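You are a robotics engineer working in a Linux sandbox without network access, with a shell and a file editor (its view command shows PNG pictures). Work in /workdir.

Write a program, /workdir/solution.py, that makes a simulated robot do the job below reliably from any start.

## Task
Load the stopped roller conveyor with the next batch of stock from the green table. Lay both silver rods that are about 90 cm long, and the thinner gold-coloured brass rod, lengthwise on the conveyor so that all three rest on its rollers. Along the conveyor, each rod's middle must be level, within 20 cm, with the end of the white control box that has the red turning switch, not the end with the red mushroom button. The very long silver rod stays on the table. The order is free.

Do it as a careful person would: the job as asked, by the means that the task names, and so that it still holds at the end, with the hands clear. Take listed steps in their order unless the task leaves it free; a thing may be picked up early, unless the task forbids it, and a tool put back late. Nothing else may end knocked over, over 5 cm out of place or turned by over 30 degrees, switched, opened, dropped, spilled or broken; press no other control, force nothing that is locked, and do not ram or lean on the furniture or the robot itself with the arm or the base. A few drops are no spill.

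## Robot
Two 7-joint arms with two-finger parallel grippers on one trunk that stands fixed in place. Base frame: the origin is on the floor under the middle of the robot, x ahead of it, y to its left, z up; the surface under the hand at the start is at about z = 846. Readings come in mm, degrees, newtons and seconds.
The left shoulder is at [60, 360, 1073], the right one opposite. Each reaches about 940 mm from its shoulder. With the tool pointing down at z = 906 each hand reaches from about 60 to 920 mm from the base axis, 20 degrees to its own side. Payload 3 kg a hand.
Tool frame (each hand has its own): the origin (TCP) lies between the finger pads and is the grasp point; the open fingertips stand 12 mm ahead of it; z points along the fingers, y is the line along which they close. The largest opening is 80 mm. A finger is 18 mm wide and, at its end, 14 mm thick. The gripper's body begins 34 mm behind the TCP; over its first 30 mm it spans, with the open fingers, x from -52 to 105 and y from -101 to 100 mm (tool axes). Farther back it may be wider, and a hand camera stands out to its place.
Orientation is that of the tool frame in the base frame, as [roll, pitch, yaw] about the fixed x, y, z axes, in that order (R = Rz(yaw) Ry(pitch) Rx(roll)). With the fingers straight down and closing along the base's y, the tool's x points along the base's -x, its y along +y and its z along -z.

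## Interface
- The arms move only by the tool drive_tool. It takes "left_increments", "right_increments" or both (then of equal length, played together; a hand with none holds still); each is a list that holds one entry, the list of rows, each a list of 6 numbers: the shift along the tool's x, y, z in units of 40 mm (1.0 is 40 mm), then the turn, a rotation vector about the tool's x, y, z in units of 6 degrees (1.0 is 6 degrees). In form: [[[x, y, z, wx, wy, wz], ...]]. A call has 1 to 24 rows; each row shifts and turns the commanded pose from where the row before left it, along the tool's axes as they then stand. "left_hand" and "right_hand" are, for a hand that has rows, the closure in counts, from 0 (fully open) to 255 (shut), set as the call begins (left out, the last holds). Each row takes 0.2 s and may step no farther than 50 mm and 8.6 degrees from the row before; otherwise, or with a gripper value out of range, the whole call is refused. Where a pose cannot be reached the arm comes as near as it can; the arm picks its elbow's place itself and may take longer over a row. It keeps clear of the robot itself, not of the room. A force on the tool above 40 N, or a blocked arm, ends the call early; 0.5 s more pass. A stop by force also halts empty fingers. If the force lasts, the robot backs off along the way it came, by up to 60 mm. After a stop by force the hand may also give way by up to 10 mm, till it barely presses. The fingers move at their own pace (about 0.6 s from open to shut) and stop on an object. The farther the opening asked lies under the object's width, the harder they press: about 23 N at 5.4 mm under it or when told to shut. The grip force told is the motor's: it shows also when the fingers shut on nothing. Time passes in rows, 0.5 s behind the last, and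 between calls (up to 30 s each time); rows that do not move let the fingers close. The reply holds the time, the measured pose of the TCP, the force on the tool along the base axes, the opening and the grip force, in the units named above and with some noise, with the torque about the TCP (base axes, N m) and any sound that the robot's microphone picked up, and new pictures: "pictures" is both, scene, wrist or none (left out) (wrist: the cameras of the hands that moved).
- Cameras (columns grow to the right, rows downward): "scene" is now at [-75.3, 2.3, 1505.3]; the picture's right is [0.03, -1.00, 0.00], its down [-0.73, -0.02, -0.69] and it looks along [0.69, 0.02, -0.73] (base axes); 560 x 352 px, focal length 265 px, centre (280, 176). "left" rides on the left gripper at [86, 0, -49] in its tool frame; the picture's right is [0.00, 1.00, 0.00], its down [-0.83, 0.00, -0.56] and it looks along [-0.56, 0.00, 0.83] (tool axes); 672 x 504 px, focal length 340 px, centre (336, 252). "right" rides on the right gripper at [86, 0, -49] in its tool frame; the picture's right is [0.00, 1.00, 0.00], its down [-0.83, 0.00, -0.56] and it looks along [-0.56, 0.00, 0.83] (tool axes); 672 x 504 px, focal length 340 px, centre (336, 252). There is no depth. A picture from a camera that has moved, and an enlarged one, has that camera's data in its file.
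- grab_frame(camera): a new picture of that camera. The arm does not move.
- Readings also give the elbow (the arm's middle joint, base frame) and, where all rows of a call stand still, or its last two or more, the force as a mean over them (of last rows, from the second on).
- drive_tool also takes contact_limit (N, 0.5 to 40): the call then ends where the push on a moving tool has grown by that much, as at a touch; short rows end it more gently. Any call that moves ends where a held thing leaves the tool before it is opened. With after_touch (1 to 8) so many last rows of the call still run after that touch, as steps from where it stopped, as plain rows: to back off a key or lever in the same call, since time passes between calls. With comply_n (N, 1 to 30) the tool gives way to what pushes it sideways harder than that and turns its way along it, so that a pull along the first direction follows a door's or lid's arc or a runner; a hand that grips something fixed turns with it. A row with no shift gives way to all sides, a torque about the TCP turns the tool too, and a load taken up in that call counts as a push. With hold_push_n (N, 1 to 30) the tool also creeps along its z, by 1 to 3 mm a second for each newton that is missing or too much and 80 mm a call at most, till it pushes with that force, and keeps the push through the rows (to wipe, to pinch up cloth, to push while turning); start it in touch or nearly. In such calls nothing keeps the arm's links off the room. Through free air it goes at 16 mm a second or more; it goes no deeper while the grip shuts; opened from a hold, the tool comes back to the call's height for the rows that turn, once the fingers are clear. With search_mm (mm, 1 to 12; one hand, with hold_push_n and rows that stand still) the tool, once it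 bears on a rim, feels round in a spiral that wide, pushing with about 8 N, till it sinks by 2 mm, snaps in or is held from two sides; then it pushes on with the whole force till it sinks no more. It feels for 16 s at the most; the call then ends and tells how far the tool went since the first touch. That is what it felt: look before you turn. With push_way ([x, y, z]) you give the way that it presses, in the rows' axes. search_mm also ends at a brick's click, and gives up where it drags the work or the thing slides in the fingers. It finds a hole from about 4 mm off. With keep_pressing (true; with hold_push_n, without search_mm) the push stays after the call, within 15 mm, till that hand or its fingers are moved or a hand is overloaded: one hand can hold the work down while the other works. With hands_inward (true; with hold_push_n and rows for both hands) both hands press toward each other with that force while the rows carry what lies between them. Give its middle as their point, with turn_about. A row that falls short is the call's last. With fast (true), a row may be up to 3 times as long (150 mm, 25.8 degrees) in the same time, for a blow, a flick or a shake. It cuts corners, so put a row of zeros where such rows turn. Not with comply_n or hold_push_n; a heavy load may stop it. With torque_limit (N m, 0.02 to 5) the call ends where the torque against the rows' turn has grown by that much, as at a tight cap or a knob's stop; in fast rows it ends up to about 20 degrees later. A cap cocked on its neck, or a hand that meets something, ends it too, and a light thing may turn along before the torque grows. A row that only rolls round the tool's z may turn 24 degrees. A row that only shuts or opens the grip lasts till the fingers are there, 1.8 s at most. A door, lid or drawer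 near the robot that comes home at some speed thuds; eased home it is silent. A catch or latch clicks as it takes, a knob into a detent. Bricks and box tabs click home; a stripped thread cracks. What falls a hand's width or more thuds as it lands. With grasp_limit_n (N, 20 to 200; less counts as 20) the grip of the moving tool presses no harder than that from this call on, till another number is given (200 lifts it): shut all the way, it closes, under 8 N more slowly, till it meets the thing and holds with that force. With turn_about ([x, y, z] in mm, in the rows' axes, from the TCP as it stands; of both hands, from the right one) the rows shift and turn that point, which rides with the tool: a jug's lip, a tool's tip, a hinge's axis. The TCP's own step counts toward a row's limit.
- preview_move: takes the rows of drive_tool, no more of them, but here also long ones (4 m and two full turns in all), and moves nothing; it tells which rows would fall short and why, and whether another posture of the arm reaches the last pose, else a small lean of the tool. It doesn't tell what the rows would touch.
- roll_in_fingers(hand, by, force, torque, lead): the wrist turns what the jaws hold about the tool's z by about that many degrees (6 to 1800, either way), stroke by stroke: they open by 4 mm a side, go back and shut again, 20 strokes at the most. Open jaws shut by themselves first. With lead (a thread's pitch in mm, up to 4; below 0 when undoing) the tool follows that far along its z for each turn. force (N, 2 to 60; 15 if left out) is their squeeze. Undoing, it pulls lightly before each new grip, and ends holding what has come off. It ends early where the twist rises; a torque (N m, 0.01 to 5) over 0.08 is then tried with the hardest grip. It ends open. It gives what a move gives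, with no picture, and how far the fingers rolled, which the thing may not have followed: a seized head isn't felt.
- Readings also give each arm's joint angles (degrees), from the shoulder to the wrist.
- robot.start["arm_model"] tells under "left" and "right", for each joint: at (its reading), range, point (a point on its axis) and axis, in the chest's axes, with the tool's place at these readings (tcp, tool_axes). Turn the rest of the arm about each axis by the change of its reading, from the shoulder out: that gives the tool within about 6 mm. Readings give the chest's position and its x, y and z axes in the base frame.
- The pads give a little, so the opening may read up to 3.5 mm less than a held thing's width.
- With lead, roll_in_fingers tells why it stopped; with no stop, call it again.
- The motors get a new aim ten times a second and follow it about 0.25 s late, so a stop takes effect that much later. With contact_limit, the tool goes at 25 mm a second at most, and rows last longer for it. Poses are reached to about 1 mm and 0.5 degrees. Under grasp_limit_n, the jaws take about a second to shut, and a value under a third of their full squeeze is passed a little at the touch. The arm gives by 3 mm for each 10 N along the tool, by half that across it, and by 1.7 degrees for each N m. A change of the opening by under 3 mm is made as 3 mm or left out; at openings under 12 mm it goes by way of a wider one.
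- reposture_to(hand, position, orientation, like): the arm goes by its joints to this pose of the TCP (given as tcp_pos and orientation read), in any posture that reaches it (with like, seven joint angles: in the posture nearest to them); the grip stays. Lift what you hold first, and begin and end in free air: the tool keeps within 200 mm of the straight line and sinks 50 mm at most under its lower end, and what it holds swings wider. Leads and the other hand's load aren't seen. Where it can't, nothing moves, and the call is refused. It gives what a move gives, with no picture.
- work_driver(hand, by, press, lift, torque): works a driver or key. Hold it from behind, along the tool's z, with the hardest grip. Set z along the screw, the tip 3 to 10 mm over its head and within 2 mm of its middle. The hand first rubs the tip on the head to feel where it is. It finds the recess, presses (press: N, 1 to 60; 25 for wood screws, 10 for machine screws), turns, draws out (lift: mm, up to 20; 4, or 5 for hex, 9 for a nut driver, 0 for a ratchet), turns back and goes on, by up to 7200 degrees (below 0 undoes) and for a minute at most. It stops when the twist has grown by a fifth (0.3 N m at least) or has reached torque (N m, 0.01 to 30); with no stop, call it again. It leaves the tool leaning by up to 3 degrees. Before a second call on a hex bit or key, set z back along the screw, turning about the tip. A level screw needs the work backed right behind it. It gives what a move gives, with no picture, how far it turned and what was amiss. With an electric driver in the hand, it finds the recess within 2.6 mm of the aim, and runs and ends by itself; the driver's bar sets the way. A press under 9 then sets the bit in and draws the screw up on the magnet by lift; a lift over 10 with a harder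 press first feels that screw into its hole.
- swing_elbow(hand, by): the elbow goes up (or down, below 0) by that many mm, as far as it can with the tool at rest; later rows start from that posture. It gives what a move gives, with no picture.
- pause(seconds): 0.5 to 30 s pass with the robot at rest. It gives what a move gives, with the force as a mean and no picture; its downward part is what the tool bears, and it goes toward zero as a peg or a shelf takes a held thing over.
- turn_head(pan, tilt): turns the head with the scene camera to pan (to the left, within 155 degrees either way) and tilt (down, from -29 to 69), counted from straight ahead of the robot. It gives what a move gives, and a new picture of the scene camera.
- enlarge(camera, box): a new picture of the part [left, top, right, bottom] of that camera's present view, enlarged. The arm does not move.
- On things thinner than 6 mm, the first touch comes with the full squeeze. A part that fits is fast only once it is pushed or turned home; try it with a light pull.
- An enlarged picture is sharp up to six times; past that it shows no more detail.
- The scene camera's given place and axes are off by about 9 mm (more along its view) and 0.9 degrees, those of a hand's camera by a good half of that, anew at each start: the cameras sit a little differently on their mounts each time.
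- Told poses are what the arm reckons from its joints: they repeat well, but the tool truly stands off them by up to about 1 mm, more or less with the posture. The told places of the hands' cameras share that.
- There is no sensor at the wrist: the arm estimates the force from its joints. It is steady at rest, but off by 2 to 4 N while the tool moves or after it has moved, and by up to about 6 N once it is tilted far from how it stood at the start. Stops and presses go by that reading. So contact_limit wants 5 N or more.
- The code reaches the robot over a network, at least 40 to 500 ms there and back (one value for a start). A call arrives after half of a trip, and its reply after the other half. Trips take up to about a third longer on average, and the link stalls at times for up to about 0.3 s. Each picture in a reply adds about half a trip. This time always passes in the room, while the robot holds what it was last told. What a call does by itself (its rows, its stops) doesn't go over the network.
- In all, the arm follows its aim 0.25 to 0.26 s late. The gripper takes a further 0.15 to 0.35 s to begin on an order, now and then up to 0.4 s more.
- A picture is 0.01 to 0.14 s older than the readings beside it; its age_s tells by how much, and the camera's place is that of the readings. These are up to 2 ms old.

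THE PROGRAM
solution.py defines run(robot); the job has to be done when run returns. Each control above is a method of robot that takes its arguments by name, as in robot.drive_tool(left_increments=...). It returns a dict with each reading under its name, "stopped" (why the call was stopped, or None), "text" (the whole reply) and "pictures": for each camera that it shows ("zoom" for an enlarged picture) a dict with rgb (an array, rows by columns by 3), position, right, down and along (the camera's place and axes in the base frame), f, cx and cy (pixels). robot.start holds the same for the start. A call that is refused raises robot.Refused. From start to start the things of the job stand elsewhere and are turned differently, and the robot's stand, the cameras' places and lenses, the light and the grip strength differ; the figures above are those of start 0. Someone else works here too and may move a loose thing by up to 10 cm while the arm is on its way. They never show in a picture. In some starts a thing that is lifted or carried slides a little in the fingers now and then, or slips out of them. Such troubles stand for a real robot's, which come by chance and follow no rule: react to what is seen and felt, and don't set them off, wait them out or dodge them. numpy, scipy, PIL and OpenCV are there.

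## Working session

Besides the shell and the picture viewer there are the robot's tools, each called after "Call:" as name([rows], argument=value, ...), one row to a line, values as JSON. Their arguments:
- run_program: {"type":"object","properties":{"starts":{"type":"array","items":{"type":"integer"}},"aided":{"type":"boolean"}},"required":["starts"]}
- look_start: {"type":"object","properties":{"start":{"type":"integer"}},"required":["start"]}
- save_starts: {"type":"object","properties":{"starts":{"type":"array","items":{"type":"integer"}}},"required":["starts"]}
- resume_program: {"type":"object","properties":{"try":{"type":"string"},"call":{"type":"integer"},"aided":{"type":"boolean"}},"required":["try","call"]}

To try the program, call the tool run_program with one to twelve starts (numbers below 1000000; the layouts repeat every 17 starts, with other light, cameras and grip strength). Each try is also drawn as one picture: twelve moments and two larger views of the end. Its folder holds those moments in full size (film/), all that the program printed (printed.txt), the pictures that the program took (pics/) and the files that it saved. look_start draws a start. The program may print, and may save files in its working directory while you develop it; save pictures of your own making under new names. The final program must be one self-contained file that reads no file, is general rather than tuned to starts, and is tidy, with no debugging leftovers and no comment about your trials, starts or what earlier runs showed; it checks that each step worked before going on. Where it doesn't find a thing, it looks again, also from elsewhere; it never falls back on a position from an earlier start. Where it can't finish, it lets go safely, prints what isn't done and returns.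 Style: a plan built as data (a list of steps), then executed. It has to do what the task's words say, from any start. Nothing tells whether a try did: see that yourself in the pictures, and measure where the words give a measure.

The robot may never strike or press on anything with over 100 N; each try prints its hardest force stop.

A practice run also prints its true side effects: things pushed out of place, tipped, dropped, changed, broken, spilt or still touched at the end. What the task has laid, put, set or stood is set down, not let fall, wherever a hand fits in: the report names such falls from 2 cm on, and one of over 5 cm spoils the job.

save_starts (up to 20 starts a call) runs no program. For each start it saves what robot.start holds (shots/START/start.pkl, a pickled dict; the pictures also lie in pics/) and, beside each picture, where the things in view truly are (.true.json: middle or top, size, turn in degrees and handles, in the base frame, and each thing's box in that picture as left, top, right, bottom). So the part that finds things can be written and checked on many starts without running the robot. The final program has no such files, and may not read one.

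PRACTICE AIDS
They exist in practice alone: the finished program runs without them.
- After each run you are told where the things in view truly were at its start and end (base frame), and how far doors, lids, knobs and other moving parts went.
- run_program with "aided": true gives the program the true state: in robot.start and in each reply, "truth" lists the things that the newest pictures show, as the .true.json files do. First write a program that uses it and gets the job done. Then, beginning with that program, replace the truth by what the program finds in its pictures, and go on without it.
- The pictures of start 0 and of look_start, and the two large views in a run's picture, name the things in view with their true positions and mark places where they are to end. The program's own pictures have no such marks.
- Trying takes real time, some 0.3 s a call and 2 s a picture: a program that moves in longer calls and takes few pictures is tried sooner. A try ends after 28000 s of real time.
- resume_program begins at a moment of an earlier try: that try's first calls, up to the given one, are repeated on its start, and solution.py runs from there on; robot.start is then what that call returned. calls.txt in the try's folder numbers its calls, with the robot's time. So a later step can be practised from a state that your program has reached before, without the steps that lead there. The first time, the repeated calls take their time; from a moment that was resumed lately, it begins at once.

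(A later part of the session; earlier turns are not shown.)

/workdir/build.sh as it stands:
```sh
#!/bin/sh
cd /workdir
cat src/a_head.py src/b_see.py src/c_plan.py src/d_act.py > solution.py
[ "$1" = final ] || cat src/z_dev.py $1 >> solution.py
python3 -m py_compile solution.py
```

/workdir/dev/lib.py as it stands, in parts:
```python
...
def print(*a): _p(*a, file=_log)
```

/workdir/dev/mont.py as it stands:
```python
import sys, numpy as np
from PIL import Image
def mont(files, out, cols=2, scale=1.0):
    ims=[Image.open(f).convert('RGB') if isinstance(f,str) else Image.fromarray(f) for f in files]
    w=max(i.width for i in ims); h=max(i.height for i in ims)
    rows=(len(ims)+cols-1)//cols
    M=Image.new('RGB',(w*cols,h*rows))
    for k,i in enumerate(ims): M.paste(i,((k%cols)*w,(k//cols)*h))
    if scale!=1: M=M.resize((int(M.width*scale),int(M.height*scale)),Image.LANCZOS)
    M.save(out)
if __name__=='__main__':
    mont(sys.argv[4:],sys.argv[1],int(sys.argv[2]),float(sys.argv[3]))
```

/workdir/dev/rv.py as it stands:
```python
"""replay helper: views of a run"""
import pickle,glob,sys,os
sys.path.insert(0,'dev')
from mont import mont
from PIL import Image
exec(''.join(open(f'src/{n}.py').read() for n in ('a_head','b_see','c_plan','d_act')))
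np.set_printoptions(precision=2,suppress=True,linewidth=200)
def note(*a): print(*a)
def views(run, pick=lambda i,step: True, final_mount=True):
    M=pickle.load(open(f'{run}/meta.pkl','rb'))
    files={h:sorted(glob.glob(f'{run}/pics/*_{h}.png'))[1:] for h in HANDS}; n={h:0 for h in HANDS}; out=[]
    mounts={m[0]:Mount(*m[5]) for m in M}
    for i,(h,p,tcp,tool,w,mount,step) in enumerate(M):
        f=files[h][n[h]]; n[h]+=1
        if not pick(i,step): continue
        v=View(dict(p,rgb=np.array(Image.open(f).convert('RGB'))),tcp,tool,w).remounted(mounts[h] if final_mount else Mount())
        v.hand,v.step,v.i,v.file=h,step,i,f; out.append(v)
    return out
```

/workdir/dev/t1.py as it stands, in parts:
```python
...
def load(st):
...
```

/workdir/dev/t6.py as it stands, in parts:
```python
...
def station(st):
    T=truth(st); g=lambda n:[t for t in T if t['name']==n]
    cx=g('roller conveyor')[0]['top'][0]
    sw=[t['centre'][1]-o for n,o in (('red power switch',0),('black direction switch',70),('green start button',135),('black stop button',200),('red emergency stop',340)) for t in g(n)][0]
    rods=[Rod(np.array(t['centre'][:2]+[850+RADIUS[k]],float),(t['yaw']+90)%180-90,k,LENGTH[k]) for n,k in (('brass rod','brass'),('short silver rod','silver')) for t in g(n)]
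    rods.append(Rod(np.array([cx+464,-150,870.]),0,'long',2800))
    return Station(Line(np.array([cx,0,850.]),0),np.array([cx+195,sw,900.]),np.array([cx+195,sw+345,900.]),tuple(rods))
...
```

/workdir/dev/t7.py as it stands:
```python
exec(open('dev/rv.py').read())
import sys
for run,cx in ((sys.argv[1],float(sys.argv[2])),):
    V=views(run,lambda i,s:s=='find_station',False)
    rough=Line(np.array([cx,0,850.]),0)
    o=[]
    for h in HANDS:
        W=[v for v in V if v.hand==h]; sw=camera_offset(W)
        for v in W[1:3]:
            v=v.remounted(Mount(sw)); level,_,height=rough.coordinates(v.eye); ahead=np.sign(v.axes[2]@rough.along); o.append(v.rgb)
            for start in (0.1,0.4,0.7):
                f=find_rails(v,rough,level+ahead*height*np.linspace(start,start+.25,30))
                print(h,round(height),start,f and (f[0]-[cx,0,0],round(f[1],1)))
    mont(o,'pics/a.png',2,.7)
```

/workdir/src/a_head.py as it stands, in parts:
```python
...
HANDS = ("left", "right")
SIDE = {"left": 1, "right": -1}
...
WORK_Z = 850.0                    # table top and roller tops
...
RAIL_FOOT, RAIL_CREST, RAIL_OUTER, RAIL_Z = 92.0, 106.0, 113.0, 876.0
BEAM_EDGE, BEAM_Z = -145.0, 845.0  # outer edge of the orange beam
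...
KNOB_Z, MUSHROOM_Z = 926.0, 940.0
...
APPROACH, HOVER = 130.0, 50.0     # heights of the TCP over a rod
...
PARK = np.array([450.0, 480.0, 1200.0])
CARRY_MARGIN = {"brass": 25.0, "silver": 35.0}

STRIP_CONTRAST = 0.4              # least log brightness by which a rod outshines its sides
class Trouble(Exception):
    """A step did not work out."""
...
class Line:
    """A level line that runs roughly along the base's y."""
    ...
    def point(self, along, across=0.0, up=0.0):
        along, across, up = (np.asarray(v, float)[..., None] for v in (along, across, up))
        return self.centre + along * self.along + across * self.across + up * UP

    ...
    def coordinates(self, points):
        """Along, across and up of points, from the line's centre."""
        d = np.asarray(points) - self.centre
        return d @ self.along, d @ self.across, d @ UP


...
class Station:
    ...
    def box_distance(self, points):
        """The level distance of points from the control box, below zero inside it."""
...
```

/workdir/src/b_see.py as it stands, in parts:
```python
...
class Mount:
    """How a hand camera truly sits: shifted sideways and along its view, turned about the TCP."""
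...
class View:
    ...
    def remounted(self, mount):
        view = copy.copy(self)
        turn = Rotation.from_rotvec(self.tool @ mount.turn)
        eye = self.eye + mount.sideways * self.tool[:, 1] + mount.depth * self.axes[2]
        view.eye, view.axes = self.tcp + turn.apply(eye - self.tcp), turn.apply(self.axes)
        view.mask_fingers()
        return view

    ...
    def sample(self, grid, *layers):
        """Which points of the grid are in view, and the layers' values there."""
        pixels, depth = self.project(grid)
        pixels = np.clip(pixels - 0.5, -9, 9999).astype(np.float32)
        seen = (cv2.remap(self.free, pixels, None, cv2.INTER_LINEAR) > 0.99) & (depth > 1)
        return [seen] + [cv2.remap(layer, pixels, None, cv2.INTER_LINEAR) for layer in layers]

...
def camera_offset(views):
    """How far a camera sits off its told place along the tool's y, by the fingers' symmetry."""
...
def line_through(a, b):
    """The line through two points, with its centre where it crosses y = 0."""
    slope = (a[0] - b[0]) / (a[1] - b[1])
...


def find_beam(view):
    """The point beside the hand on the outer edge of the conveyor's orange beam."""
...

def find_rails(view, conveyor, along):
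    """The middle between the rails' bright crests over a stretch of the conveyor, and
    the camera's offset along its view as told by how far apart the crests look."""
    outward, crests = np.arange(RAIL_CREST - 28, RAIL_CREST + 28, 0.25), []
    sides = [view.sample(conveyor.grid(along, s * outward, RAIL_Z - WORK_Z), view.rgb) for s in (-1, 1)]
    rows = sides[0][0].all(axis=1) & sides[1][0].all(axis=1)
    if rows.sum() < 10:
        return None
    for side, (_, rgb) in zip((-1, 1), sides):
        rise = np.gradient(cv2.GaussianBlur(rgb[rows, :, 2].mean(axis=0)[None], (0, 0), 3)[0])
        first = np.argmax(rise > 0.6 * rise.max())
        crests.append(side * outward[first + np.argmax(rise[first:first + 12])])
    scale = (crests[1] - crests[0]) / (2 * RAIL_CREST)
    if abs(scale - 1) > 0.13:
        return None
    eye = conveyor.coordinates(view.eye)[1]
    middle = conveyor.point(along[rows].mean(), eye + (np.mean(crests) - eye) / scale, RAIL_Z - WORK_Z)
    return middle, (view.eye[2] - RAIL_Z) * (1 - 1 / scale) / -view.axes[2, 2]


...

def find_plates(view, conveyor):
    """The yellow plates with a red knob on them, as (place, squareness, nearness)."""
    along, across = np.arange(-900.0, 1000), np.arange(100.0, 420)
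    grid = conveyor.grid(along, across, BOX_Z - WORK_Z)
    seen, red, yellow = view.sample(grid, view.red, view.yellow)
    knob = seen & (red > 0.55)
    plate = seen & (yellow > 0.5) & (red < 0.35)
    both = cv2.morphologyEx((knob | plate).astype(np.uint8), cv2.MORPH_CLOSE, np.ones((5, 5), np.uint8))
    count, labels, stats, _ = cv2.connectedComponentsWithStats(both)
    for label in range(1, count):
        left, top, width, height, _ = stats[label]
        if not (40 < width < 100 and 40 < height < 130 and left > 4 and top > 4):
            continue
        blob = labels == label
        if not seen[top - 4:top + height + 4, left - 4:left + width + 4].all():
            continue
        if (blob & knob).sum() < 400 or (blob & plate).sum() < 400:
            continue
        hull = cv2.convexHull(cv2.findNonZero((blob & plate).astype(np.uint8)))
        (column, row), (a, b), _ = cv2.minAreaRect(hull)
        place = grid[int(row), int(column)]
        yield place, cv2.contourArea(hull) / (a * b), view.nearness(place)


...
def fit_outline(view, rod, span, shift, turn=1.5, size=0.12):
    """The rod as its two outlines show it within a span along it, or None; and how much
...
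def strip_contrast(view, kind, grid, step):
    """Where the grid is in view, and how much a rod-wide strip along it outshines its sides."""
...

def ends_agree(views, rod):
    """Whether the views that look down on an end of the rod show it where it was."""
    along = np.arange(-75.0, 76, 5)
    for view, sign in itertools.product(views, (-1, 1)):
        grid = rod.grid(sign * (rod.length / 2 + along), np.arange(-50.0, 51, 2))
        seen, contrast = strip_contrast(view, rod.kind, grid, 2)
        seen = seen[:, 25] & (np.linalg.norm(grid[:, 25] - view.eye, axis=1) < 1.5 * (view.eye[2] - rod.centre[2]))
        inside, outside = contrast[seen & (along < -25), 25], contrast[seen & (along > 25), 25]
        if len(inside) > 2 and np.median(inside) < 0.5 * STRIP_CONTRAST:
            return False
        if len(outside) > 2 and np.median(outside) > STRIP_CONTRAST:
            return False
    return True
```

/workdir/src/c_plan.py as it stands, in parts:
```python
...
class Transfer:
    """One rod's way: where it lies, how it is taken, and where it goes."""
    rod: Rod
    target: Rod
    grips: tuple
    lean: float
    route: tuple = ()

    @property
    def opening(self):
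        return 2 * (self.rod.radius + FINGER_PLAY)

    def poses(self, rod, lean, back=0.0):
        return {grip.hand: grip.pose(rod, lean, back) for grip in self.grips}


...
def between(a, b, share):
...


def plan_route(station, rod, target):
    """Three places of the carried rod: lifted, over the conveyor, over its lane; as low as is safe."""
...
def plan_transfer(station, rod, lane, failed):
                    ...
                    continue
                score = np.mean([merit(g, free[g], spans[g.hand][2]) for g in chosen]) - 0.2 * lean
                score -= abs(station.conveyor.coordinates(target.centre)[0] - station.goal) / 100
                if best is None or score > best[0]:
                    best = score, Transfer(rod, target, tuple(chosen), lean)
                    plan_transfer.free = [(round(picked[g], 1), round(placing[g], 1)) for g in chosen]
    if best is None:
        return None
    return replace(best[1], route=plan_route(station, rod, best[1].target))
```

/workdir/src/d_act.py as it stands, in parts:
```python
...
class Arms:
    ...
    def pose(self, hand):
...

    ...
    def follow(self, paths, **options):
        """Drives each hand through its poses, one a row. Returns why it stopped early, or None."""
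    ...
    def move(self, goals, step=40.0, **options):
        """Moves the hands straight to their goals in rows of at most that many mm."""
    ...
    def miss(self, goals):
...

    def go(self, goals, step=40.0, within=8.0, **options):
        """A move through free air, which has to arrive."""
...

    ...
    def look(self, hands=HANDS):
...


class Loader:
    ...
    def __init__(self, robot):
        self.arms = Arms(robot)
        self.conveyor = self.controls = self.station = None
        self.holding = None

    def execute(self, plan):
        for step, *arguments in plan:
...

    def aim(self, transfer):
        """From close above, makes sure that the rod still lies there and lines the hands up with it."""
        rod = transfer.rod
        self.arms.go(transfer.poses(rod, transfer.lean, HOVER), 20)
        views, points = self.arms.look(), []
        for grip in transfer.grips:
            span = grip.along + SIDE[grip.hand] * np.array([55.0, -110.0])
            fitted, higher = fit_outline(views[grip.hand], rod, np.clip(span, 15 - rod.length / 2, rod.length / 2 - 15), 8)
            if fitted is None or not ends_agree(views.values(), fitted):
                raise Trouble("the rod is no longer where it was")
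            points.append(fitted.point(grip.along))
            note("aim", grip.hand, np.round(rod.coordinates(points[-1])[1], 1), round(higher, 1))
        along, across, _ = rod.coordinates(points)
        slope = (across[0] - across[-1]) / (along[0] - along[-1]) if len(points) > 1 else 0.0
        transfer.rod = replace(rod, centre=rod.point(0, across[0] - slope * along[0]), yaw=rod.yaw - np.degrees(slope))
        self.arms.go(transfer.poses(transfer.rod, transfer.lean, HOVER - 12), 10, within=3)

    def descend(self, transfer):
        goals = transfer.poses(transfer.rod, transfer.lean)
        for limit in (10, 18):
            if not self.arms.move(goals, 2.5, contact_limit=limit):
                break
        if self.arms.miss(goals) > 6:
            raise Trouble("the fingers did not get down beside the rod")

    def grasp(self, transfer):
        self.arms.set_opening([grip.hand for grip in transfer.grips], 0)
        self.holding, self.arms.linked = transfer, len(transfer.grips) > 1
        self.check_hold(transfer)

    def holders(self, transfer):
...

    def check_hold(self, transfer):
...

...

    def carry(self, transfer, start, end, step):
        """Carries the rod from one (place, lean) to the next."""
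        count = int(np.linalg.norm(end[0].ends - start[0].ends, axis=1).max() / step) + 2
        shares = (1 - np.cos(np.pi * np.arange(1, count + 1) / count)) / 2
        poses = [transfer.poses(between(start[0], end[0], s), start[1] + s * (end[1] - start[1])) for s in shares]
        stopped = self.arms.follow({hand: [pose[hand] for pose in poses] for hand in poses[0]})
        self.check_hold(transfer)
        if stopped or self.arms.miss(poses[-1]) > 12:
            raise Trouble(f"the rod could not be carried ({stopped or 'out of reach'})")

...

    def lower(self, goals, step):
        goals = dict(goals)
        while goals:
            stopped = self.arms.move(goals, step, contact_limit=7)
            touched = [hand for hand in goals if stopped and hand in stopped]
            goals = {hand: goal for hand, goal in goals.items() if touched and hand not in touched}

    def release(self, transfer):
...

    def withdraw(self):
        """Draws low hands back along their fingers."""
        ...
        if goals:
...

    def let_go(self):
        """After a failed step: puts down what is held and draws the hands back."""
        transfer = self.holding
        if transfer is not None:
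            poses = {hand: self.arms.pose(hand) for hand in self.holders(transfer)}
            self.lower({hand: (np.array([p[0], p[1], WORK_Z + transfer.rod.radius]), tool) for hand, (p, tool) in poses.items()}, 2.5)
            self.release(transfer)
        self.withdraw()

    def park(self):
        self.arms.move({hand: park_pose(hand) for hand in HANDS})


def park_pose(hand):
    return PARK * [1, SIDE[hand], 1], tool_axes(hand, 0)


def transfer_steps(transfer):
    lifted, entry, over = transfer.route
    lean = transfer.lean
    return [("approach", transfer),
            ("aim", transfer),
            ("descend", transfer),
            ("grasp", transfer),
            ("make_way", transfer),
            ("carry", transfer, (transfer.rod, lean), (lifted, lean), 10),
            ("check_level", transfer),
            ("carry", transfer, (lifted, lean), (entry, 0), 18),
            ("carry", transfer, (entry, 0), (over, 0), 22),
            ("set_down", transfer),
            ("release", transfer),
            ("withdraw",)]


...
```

```bash
cd /workdir && cat runs/012_start102/log.txt | cut -c1-260 | head -120
```

```text
  find_station
    t6 l [ 475.6  289.9 1010.1] e[0.1 0.4 0.1] F[-0.3  0.2 -0.2] w80.1 r [ 473. -290. 1010.] e[-0.4  0.5  0. ] F[ 2.3 -0.4 -0.9] w80.1 
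CONV Line(centre=array([475.6,   0. , 850. ]), yaw=(0.03264443255037233)) {'left': Mount(sideways=(0.30000000000000004), depth=(0.513964382508993), turn=((-0.0009001010540834113), 0.0, (0.0024003263484138324))), 'right': Mount(sideways=(-1.1), depth=(3.4328625
  survey
SURVEY 18 goal 147 brass [ 641.9 -294.9] -3.40 801; silver [800.8 205.2] -0.28 910; long [ 940.3 -112.2] -0.01 1795; silver [866.3 142.7] 0.02 905;
TRANSFER brass [ 641.9 -294.9  862.5] -3.4 (Grip(hand='right', along=(0.0), depth=-1),) lean 0 -> [415.5 147.  862.5] lift 917.5 [((11.6), (2.9))]
  approach
    t40 r [ 641.5 -295.   992.9] e[-0.4 -0.1 -0.6] F[0.8 0.4 1.7] w30.2 l [ 669.7  184.6 1102.7] e[-0.7 -0.4  0.2] F[-1.1 -1.1 -0.4] w80.1 
  aim
    t42 r [ 642.4 -294.3  914. ] e[0.5 0.6 0.5] F[1.  0.8 0.8] w30.2 
aim right -0.1 -2.8
    t44 r [ 642.  -295.4  901. ] e[ 0.2 -0.5 -0.5] F[ 0.6 -0.1  1.2] w30.2 
  descend
    t48 r [ 642.2 -295.5  865. ] e[ 0.4 -0.6  1.5] F[ 0.  -0.6  2. ] w30.2 
  grasp
  make_way
  carry
    t54 r [ 642.  -295.1  918.2] e[ 0.1 -0.2 -0.3] F[ 0.8 -0.6 -8.8] w25.0 
  check_level
held right [-1.8 -2.2]
  carry
    t58 r [ 476.  -294.1  917.5] e[ 0.2  0.9 -1. ] F[ 1.7 -0.6 -6.9] w25.0 
  carry
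    t63 r [414.2 146.2 917.4] e[-1.3 -0.8 -1.1] F[ 0.7 -0.4 -7. ] w25.0 
  set_down
    t64 r [415.7 147.1 908.8] e[0.2 0.1 0.3] F[ 1.   0.3 -6.2] w25.0 
    t66 r [415.8 146.5 880.1] e[ 0.3 -0.5  0.6] F[ 0.8 -0.7 -6.2] w25.0 
    t70 r [415.  146.3 864.9] e[-0.5 -0.7  2.4] F[ 0.5  0.9 -6.2] w25.0 stopped in row 15 (right hand): the force on the tool changed by as much as was asked; the commanded pose now lies on the row's line, as far along as the tool got
  release
  withdraw
  survey
SURVEY 29 goal 147 brass [415.4 150. ] 0.02 800; silver [801.  205.2] -0.27 910; long [ 940.6 -114.7] -0.02 1790; silver [866.4 142.7] 0.03 905;
TRANSFER silver [801.  205.2 870. ] -0.27 (Grip(hand='left', along=(-110.0), depth=4), Grip(hand='right', along=(-375.0), depth=4)) lean 0 -> [528.5 147.  870. ] lift 1000.0 [((5.3), (3.7)), ((6.4), (3.7))]
  approach
    t100 l [800.2  95.6 996.5] e[-0.3  0.4  0.5] F[-1.8  0.  -1. ] w45.0 r [ 798.9 -170.2  995.7] e[-0.4 -0.4 -0.3] F[ 0.9 -0.7  0.3] w45.0 
  aim
    t102 l [800.7  95.  915.9] e[ 0.2 -0.2 -0.1] F[-2.  -0.1  0.8] w45.0 r [ 798.7 -169.3  916.4] e[-0.6  0.5  0.4] F[ 1.  -0.8  1.1] w45.0 
aim left -1.1 0.2
aim right -0.4 -0.4
    t104 l [799.2  95.5 904. ] e[-0.2  0.3  0. ] F[-1.2  0.3 -0.1] w45.0 r [ 799.5 -169.5  904.8] e[0.6 0.3 0.8] F[ 0.  -0.9  1.9] w45.0 
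  descend
    t108 l [799.   95.3 865.2] e[-0.4  0.1 -0.8] F[-0.1  0.3  0.6] w45.0 r [ 799.5 -170.1  866.1] e[ 0.6 -0.3  0.1] F[ 0.7 -0.6  1.8] w45.0 
  grasp
  make_way
  carry
    t114 l [800.9  95.2 994.3] e[ 0.4 -0.  -1.7] F[-0.9  0.  -7. ] w39.8 r [ 799.9 -170.7  995.5] e[ 0.6 -0.9 -0.5] F[1.1 0.1 1.5] w39.8 
  check_level
  carry
    t118 l [528.2  95.6 995.2] e[-0.4  0.5 -0.8] F[ 1.6 -4.2 -6.1] w39.8 r [ 528.7 -170.1  996.9] e[-0.  -0.2  0.9] F[0.  2.9 1.1] w39.8 
  carry
    t119 l [528.   37.3 995.2] e[-0.6  0.3 -0.8] F[ 1.5 -3.4 -7.7] w39.8 r [ 529.2 -228.4  996.8] e[ 0.5 -0.4  0.8] F[0.5 4.7 2.9] w39.8 
  set_down
    t121 l [527.2  37.7 909.9] e[-1.4  0.7 -1.1] F[ 0.5 -2.1 -5. ] w39.8 r [ 528.8 -228.1  912.2] e[ 0.1 -0.1  1.2] F[0.2 3.2 1.4] w39.8 
    t124 l [527.9  38.  881.5] e[-0.7  1.  -0.5] F[ 0.5 -4.1 -5.4] w39.8 r [ 528.9 -227.8  883.4] e[0.2 0.2 1.4] F[-0.2  5.9  3.5] w39.8 
    t127 l [527.3  37.8 865.6] e[-1.3  0.8  0.6] F[ 1.7 -4.  -7.7] w39.8 r [ 528.1 -227.8  866.6] e[-0.6  0.2  1.6] F[-0.8  4.5  4.9] w39.8 
  release
  withdraw
  survey
SURVEY 39 goal 147 brass [415.5 150. ] -0.01 800; long [ 940.5 -114.7] -0.02 1790; silver [866.3 142.7] 0.02 905; silver [527.2 155. ] 0.19 890;
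TRANSFER silver [866.3 142.7 870. ] 0.02 (Grip(hand='left', along=(250.0), depth=0), Grip(hand='right', along=(-375.0), depth=2)) lean 6 -> [467.5 147.  870. ] lift 1000.0 [((17.0), (2.0)), ((16.6), (2.1))]
  approach
    t158 l [ 852.9  391.7 1000.4] e[ 0.2 -1.   1.1] F[-0.9 -0.4 -1.4] w45.0 r [ 852.5 -232.6  997.5] e[-0.6 -0.3  0.2] F[0.8 0.5 0.3] w44.7 
  aim
    t159 l [861.  392.6 920. ] e[-0.  -0.1  0.3] F[-1.2 -0.3  0.2] w45.0 r [ 861.7 -232.6  917.2] e[ 0.2 -0.3 -0.5] F[ 1.5 -0.4  0.9] w44.7 
aim left -1.2 -0.1
aim right -0.9 0.8
    t162 l [861.  393.3 908.2] e[-0.1  0.6  0.4] F[-0.5  0.   0.5] w45.0 r [ 861.6 -232.3  905.5] e[-0.2 -0.  -0.3] F[0.9 0.1 0.6] w44.7 
  descend
    t166 l [865.  392.8 870.2] e[-0.   0.1  0.2] F[-1.1 -0.4  0.5] w45.0 r [ 865.5 -232.2  867.6] e[-0.3  0.1 -0.4] F[1.  0.4 1.1] w44.7 
  grasp
  make_way
  carry
    t172 l [ 866.1  392.4 1000. ] e[-0.1 -0.3  0. ] F[ 0.9 -2.7 -4.1] w40.0 r [ 867.  -232.3  997.2] e[ 0.3 -0.  -0.8] F[ 0.1  3.1 -2.7] w40.0 
  check_level
  carry
    t177 l [474.6 391.8 999.2] e[-0.8 -0.7 -0.8] F[ 0.7 -7.6 -2. ] w40.0 r [ 475.2 -232.7  996.9] e[-0.5 -0.2 -1.1] F[ 1.5  5.6 -2.8] w40.0 
  carry
    t178 l [466.9 396.6 999.7] e[-0.5 -0.4 -0.3] F[-0.4 -7.4 -1.9] w40.0 r [ 466.5 -228.   997.5] e[-1.2  0.  -0.5] F[ 1.   7.1 -1. ] w40.0 
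  set_down
    t180 l [465.9 396.2 914.3] e[-1.5 -0.8 -0.7] F[-0.7 -8.  -3.3] w40.0 r [ 466.  -228.5  913. ] e[-1.7 -0.5  0. ] F[ 1.1  7.4 -1.4] w40.0 
    t182 l [466.1 396.5 885.5] e[-1.3 -0.5 -0.5] F[-0.3 -7.4 -2.3] w40.0 r [ 466.4 -228.4  884.2] e[-1.3 -0.4  0.2] F[1.3 7.2 0. ] w40.0 
    t186 l [466.9 396.8 870.8] e[-0.5 -0.2  1.8] F[-2.7 -7.5  1.7] w40.0 r [ 466.8 -228.2  867.8] e[-0.9 -0.2  0.8] F[ 0.3  5.8 -1.1] w40.0 
  release
  withdraw
  survey
SURVEY 49 goal 147 brass [415.2 150. ] 0.06 800; long [ 940.5 -112.2] -0.01 1795; silver [527.9 152.5] 0.17 895; silver [465.4 150. ] -0.02 890;
```

```bash
cd /workdir && head -8 runs/012_start112/log.txt | cut -c1-600; python3 - <<'E'
import json,glob
for f in sorted(glob.glob('shots/10/pics/*scene*.true.json')+glob.glob('shots/10/*.true.json'))[:1]:
    print(open(f).read()[:1500])
E
python3 dev/t7.py runs/012_start112 $(python3 -c "print(425)")
```

```text
  find_station
    t6 l [ 429.5  290.5 1010.6] e[-0.9  0.8  0.6] F[2.  3.  1.7] w80.1 r [ 428.3 -291.5 1010.9] e[-0.9 -1.2  0.9] F[ 1.1 -0.1 -1.3] w80.1 
CONV Line(centre=array([425.7,   0. , 850. ]), yaw=(0.09426156513845727)) {'left': Mount(sideways=(1.5), depth=(-12.011201080901436), turn=((0.004018047999522397), 0.0, (0.004729850550403109))), 'right': Mount(sideways=(0.8), depth=(-8.310632257305345), turn=((0.006340105199503804), 0.0, (-0.034080612755070835)))}
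  survey
SURVEY 18 goal 147 brass [ 568.9 -424.8] 3.12 801; long [ 888.9 -109.2] -0.08 1800; silver [815.4 145.7] -0.06 900; silver [730.4 148. ] -0.07 895;
TRANSFER brass [ 568.9 -424.8  862.5] 3.12 (Grip(hand='right', along=(0.0), depth=-2.5),) lean 0 -> [365.5 146.9 862.5] lift 917.5 [((-1.2), (3.6))]
  approach
    t46 r [ 568.4 -424.7  994.6] e[-0.5  0.1 -0.4] F[1.4 2.1 0.1] w29.6 l [ 541.8   55.2 1103.4] e[-0.9  0.3  0.9] F[1.7 1.3 0.2] w80.1 
{"time_s": 0.0, "things": [{"name": "short silver rod", "centre": [730.0, 140.0, 870.0], "size": [40.0, 900.0, 40.0], "yaw": 0.0, "tilt": 0, "foot_top_z": [850.0, 890.0], "box": [0, 133, 282, 200]}, {"name": "roller conveyor", "top": [425.0, -150.0, 850.0], "size": [176.0, 3200.0], "yaw": 0.0}, {"name": "short silver rod", "centre": [815.0, 140.0, 870.0], "size": [40.0, 900.0, 40.0], "yaw": 0.0, "tilt": 0, "foot_top_z": [850.0, 890.0], "box": [1, 121, 275, 184]}, {"name": "brass rod", "centre": [570.0, -426.0, 862.0], "size": [25.0, 800.0, 25.0], "yaw": 3.0, "tilt": 0, "foot_top_z": [850.0, 875.0], "box": [211, 132, 421, 192]}, {"name": "red power switch", "centre": [620.0, 195.0, 911.0], "handles": [[620.0, 195.0, 918.0]], "moves": "turns", "axis": [0.0, 0.0, -1.0], "pivot": [620.0, 195.0, 900.0], "now": 90.0, "shut_open": [0.0, 90.0], "box": [121, 177, 139, 189]}, {"name": "black direction switch", "centre": [620.0, 265.0, 912.0], "handles": [[620.0, 265.0, 918.0]], "moves": "turns", "axis": [0.0, 0.0, -1.0], "pivot": [620.0, 265.0, 900.0], "now": 0.0, "shut_open": [0.0, 60.0], "box": [100, 180, 112, 194]}, {"name": "green start button", "centre": [620.0, 330.0, 906.0], "handles": [[620.0, 330.0, 912.0]], "moves": "slides", "axis": [0.0, 0.0, -1.0], "now": -0.0, "shut_open": [0.0, 5.0], "box": [76, 190, 86, 198]}, {"name":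 "black stop button", "centre": [620.0, 395.0, 906.0], "handles": [[620.0, 395.0, 912.0]], "moves": "slides", "axis": [0.0, 0.0, -1.0], "now": -0.0, "shut
left 210 0.1 (array([  0.43, 329.36, 876.  ]), np.float64(-11.6))
left 210 0.4 (array([  0.82, 266.39, 876.  ]), np.float64(-11.9))
left 210 0.7 (array([  1.09, 208.85, 876.  ]), np.float64(-11.9))
left 379 0.1 (array([  1.45, 290.17, 876.  ]), np.float64(-11.9))
left 379 0.4 (array([  2.09, 176.41, 876.  ]), np.float64(-12.4))
left 379 0.7 (array([  2.98,  62.65, 876.  ]), np.float64(-13.0))
right 210 0.1 (array([  -0.48, -330.37,  876.  ]), np.float64(-9.0))
right 210 0.4 (array([  -0.08, -267.4 ,  876.  ]), np.float64(-8.1))
right 210 0.7 (array([   8.59, -210.76,  876.  ]), np.float64(9.8))
right 380 0.1 (array([  -0.71, -290.47,  876.  ]), np.float64(-9.8))
right 380 0.4 (array([   8.76, -176.56,  876.  ]), np.float64(26.0))
right 380 0.7 (array([  6.96, -62.65, 876.  ]), np.float64(17.8))
```

View /workdir/pics/a.png

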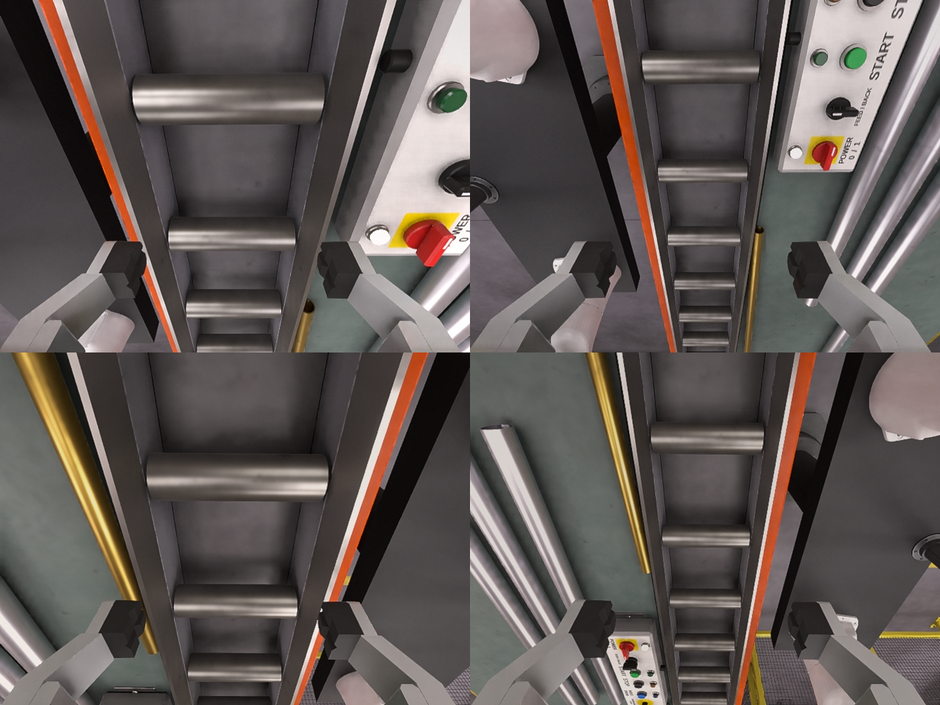

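```bash
cd /workdir && cp -r src src_v1 && python3 - <<'E'
import re
p='src/b_see.py'; s=open(p).read()
a=s.index('def find_rails'); b=s.index('def find_plates')
s=s[:a]+'''def find_crests(view, conveyor):
    """The bright crests of both rails, stretch by stretch, as (along, near across, far across)."""
    level, _, height = conveyor.coordinates(view.eye)
    ahead = np.sign(view.axes[2] @ conveyor.along)
    outward = np.arange(RAIL_CREST - 28, RAIL_CREST + 28, 0.25)
    for start in (-0.05, 0.15, 0.35, 0.55, 0.75):
        along = level + ahead * height * np.linspace(start, start + 0.2, 30)
        sides = [view.sample(conveyor.grid(along, s * outward, RAIL_Z - WORK_Z), view.rgb) for s in (-1, 1)]
        rows = sides[0][0].all(axis=1) & sides[1][0].all(axis=1)
        if rows.sum() < 10:
            continue
        crests = []
        for _, rgb in sides:
            rise = np.gradient(cv2.GaussianBlur(rgb[rows, :, 2].mean(axis=0)[None], (0, 0), 3)[0])
            first = np.argmax(rise > 0.6 * rise.max())
            crests.append(outward[first + np.argmax(rise[first:first + 12])])
        yield along[rows].mean(), -crests[0], crests[1]


def camera_depth(views, conveyor):
    """How far a camera sits off its told place along its view, by how far apart the crests look."""
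    depths = np.array([(view.eye[2] - RAIL_Z) * (1 - 2 * RAIL_CREST / (far - near)) / -view.axes[2, 2]
                       for view in views for _, near, far in find_crests(view, conveyor)])
    groups = [depths[np.abs(depths - depth) < 2.5] for depth in sorted(depths, key=abs) if abs(depth) < 25]
    agreeing = max(groups, key=len, default=())
    return np.median(agreeing) if len(agreeing) >= 3 else None


def calibrate(looks, sideways, rough):
    """The conveyor's centre line and each camera's true mount, from views along the rails; or None.

    The fingers pin a camera down at the TCP. What is left is a small turn about the TCP,
    which shows as a sideways error that grows with the distance from it."""
    equations, values, mounts = [], [], {}
    for index, hand in enumerate(HANDS):
        depth = camera_depth([view.remounted(Mount(sideways[hand])) for view in looks[hand]], rough)
        if depth is None:
            return None
        mounts[hand] = Mount(sideways[hand], depth)
        for view in looks[hand]:
            for along, near, far in find_crests(view.remounted(mounts[hand]), rough):
                middle = (near + far) / 2 if abs(far - near - 2 * RAIL_CREST) < 2 else near + RAIL_CREST
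                lever = rough.point(along, middle, RAIL_Z - WORK_Z) - view.tcp
                turns = np.zeros((2, 2))
                turns[index] = -np.cross(view.tool.T[[0, 2]], lever) @ rough.across
                equations.append([1, along, *turns.ravel()])
                values.append(middle)
    prior = np.c_[np.zeros((4, 2)), 60 * np.eye(4)]
    equations, values = np.r_[equations, prior], np.r_[values, np.zeros(4)]
    weight = np.ones(len(values))
    for _ in range(6):
        solution = np.linalg.lstsq(equations * weight[:, None], values * weight, rcond=None)[0]
        weight = 1 / np.hypot(1, equations @ solution - values)
    if np.median(weight) < 0.6 or np.abs(solution[2:]).max() > 0.035:
        return None
    for hand, (about_x, about_z) in zip(HANDS, solution[2:].reshape(2, 2)):
        mounts[hand] = replace(mounts[hand], turn=(about_x, 0.0, about_z))
    ends = np.array([300, -300])
    return line_through(*rough.point(ends, solution[0] + solution[1] * ends)), mounts


'''+s[b:]
a=s.index('def ends_agree')
s=s[:a]+'''def ends_agree(views, rod, station):
    """Whether the views that look down on an end of the rod show it where it was."""
    along = np.arange(-75.0, 76, 5)
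    for view, sign in itertools.product(views, (-1, 1)):
        grid = rod.grid(sign * (rod.length / 2 + along), np.arange(-50.0, 51, 2))
        seen, contrast = (layer[:, 25] for layer in strip_contrast(view, rod.kind, grid, 2))
        rays, height = view.eye - grid[:, 25], view.eye[2] - rod.centre[2]
        seen &= np.linalg.norm(rays, axis=1) < 1.5 * height
        for share in (0, (KNOB_Z - rod.centre[2]) / height):
            seen &= station.box_distance(grid[:, 25] + share * rays) > 10
        inside, outside = contrast[seen & (along < -25)], contrast[seen & (along > 25)]
        if len(inside) > 2 and np.median(inside) < 0.5 * STRIP_CONTRAST:
            return False
        if len(outside) > 2 and np.median(outside) > STRIP_CONTRAST:
            return False
    return True


'''
open(p,'w').write(s)
E
cat > dev/t7.py <<'E'
exec(open('dev/rv.py').read())
import sys
for run in sys.argv[1:]:
    V=views(run,lambda i,s:s=='find_station',False)
    W={h:[v for v in V if v.hand==h] for h in HANDS}
    beam=line_through(*[find_beam(W[h][0]) for h in HANDS]); rough=Line(beam.point(0,-BEAM_EDGE,WORK_Z-BEAM_Z),beam.yaw)
    sw={h:camera_offset(W[h]) for h in HANDS}
    f=calibrate({h:W[h][1:3] for h in HANDS},sw,rough)
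    old=pickle.load(open(run+'/meta.pkl','rb')); old={m[0]:m[5] for m in old}
    if f is None: print(run,None); continue
    print(run,f[0].centre[0].round(1),round(f[0].yaw,2),*[f'{h[0]} s{m.sideways:.1f} d{m.depth:.1f}({old[h][1]:.1f}) {np.array(m.turn)[[0,2]]*1000}({np.array(old[h][2])[[0,2]]*1000})' for h,m in f[1].items()])
E
python3 dev/t7.py runs/011_start101 runs/012_start*
```

```text
runs/011_start101 424.8 0.03 l s0.8 d-5.1(-5.5) [0.3  1.82]([0.22 2.11]) r s3.7 d-1.5(-1.4) [-4.01 -9.95]([ -4.26 -11.92])
runs/012_start102 475.6 0.03 l s0.3 d0.5(0.5) [-1.11  2.22]([-0.9  2.4]) r s-1.1 d3.9(3.4) [3.78 7.58]([3.85 7.4 ])
runs/012_start107 425.1 0.04 l s-6.4 d6.4(6.5) [-0.36 13.77]([-0.37 13.61]) r s4.0 d-0.4(-0.4) [-3.07 -0.05]([-3.08 -0.15])
runs/012_start110 424.7 0.01 l s-5.3 d8.7(8.6) [-4.97  7.6 ]([-4.93  8.55]) r s-1.7 d2.8(3.8) [2.14 2.06]([-0.19 -7.61])
runs/012_start111 424.9 0.05 l s3.6 d1.5(1.5) [-4.9   4.43]([-4.74  4.45]) r s-3.2 d-10.2(-10.1) [-2.01 -5.04]([-1.87 -9.1 ])
runs/012_start112 425.1 -0.01 l s1.5 d-11.9(-12.0) [5.06 5.74]([4.02 4.73]) r s0.8 d-9.0(-8.3) [ 2.44 -4.65]([  6.34 -34.08])
runs/012_start113 375.4 -0.1 l s-0.5 d14.1(14.1) [-2.56 -1.71]([-2.74 -0.72]) r s-3.0 d6.0(5.2) [-1.05  5.54]([-1.55  5.93])
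runs/012_start115 474.6 0.02 l s-3.2 d-11.8(-11.8) [-0.14 -2.59]([-0.94 -1.78]) r s-1.3 d-4.0(-4.3) [ 2.15 -6.1 ]([ 1.56 -5.43])
runs/012_start116 374.6 0.05 l s2.5 d-10.7(-10.6) [-6.41  3.67]([-6.81  3.87]) r s-1.0 d0.8(0.4) [-0.92 -8.18]([ -0.88 -10.32])
```

```bash
cd /workdir && python3 - <<'E'
p='src/c_plan.py'; s=open(p).read()
s=s.replace('''    lean: float
    route: tuple = ()
''','''    lean: float
    route: tuple = ()
    seen_twice: bool = False
''')
s=s.replace('''    return replace(best[1], route=plan_route(station, rod, best[1].target))''','''    return replace(best[1], route=plan_route(station, rod, best[1].target), seen_twice=bool(failed))''')
open(p,'w').write(s)

p='src/d_act.py'; s=open(p).read()
s=s.replace('''        self.holding = None

    def execute''','''        self.holding, self.trail = None, []

    def execute''')
a=s.index('    def aim('); b=s.index('    def descend')
s=s[:a]+'''    def aim(self, transfer):
        """From close above, makes sure that the rod still lies there and lines the hands up with it.
        A rod that two surveys have shown in the same place is trusted to lie there."""
        rod = transfer.rod
        self.arms.go(transfer.poses(rod, transfer.lean, HOVER), 20)
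        views, offsets = self.arms.look(), []
        in_place = ends_agree(views.values(), rod, self.station)
        for grip in transfer.grips:
            span = grip.along + SIDE[grip.hand] * np.array([55.0, -110.0])
            span = np.clip(span, 15 - rod.length / 2, rod.length / 2 - 15)
            fitted, higher = fit_outline(views[grip.hand], rod, span, shift=8)
            in_place &= fitted is not None
            offsets.append(rod.coordinates((fitted or rod).point(grip.along))[1])
            note("aim", grip.hand, np.round(offsets[-1], 1), round(higher, 1), in_place)
        if not in_place and not transfer.seen_twice:
            raise Trouble("the rod is no longer where it was")
        first, last = transfer.grips[0].along, transfer.grips[-1].along
        slope = (offsets[0] - offsets[-1]) / (first - last) if first != last else 0.0
        transfer.rod = replace(rod, centre=rod.point(0, offsets[0] - slope * first), yaw=rod.yaw - np.degrees(slope))
        self.arms.go(transfer.poses(transfer.rod, transfer.lean, HOVER - 12), 10, within=3)

'''+s[b:]
s=s.replace('''        self.holding, self.arms.linked = transfer, len(transfer.grips) > 1
''','''        self.holding, self.trail, self.arms.linked = transfer, [], len(transfer.grips) > 1
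''')
a=s.index('    def carry('); b=s.index('    def lower(')
s=s[:a]+'''    def carry(self, transfer, place, lean, step):
        """Carries the rod on to the next place, gently at both ends of the way."""
        start, first_lean = self.trail[-1] if self.trail else (transfer.rod, transfer.lean)
        count = int(np.linalg.norm(place.ends - start.ends, axis=1).max() / step) + 2
        shares = (1 - np.cos(np.pi * np.arange(1, count + 1) / count)) / 2
        poses = [transfer.poses(between(start, place, s), first_lean + s * (lean - first_lean)) for s in shares]
        stopped = self.arms.follow({hand: [pose[hand] for pose in poses] for hand in poses[0]})
        self.check_hold(transfer)
        if stopped or self.arms.miss(poses[-1]) > 12:
            raise Trouble(f"the rod could not be carried ({stopped or 'out of reach'})")
        self.trail.append((place, lean))

    def check_level(self, transfer):
        """Sees that a rod held by one hand does not hang down at an end."""
        if len(transfer.grips) > 1:
            return
        grip, = transfer.grips
        view = self.arms.look([grip.hand])[grip.hand]
        held = replace(self.trail[-1][0], centre=view.tcp - (grip.depth + 4) * view.tool[:, 2])
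        spans = SIDE[grip.hand] * np.array([[80, 55], [45, 20]])
        (outer, outer_up), (inner, inner_up) = (fit_outline(view, held, span, 3, size=0.3) for span in spans)
        note("held", grip.hand, np.round([outer_up, inner_up], 1) - 4, outer is None, inner is None)
        if outer and inner and abs(outer_up - inner_up) > MOST_DROOP:
            raise Trouble("the rod hangs askew")

    def set_down(self, transfer):
        """Lowers each end till it bears: the rod may have slid down in the fingers."""
        self.arms.move(transfer.poses(transfer.target, 0, 45), 15)
        self.check_hold(transfer)
        self.arms.move(transfer.poses(transfer.target, 0, 16), 3, contact_limit=12)
        goals = transfer.poses(transfer.target, 0, -1)
        if self.arms.miss(goals) > 21:
            raise Trouble("something lies in the rod's lane")
        self.lower(goals, 1.2)

'''+s[b:]
a=s.index('    def let_go('); b=s.index('    def park(')
s=s[:a]+'''    def let_go(self):
        """After a failed step: takes a rod that is still held back the way it came, lowers one
        that hangs in one of two hands on the spot, lets go and draws the hands back."""
        transfer = self.holding
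        if transfer is not None:
            goals = transfer.poses(transfer.rod, transfer.lean)
            for place, lean in reversed(self.trail):
                if len(self.holders(transfer)) < len(goals) or self.arms.move(transfer.poses(place, lean), 12):
                    goals = {hand: self.arms.pose(hand) for hand in goals}
                    break
            self.lower({hand: (np.append(goals[hand][0][:2], WORK_Z + transfer.rod.radius), goals[hand][1])
                        for hand in self.holders(transfer)}, 2.0)
            self.release(transfer)
        self.withdraw()

'''+s[b:]
s=s.replace('''            ("carry", transfer, (transfer.rod, lean), (lifted, lean), 10),
            ("check_level", transfer),
            ("carry", transfer, (lifted, lean), (entry, 0), 18),
            ("carry", transfer, (entry, 0), (over, 0), 22),''','''            ("carry", transfer, lifted, transfer.lean, 10),
            ("check_level", transfer),
            ("carry", transfer, entry, 0, 18),
            ("carry", transfer, over, 0, 22),''').replace("    lean = transfer.lean\n    return [(","    return [(")
open(p,'w').write(s)
p='src/a_head.py'; s=open(p).read()
s=s.replace('''CARRY_MARGIN =''','''MOST_DROOP = 2.5                  # of a held rod, between two places 35 mm apart
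CARRY_MARGIN =''')
open(p,'w').write(s)
E
./build.sh && echo ok
```

```text
ok
```

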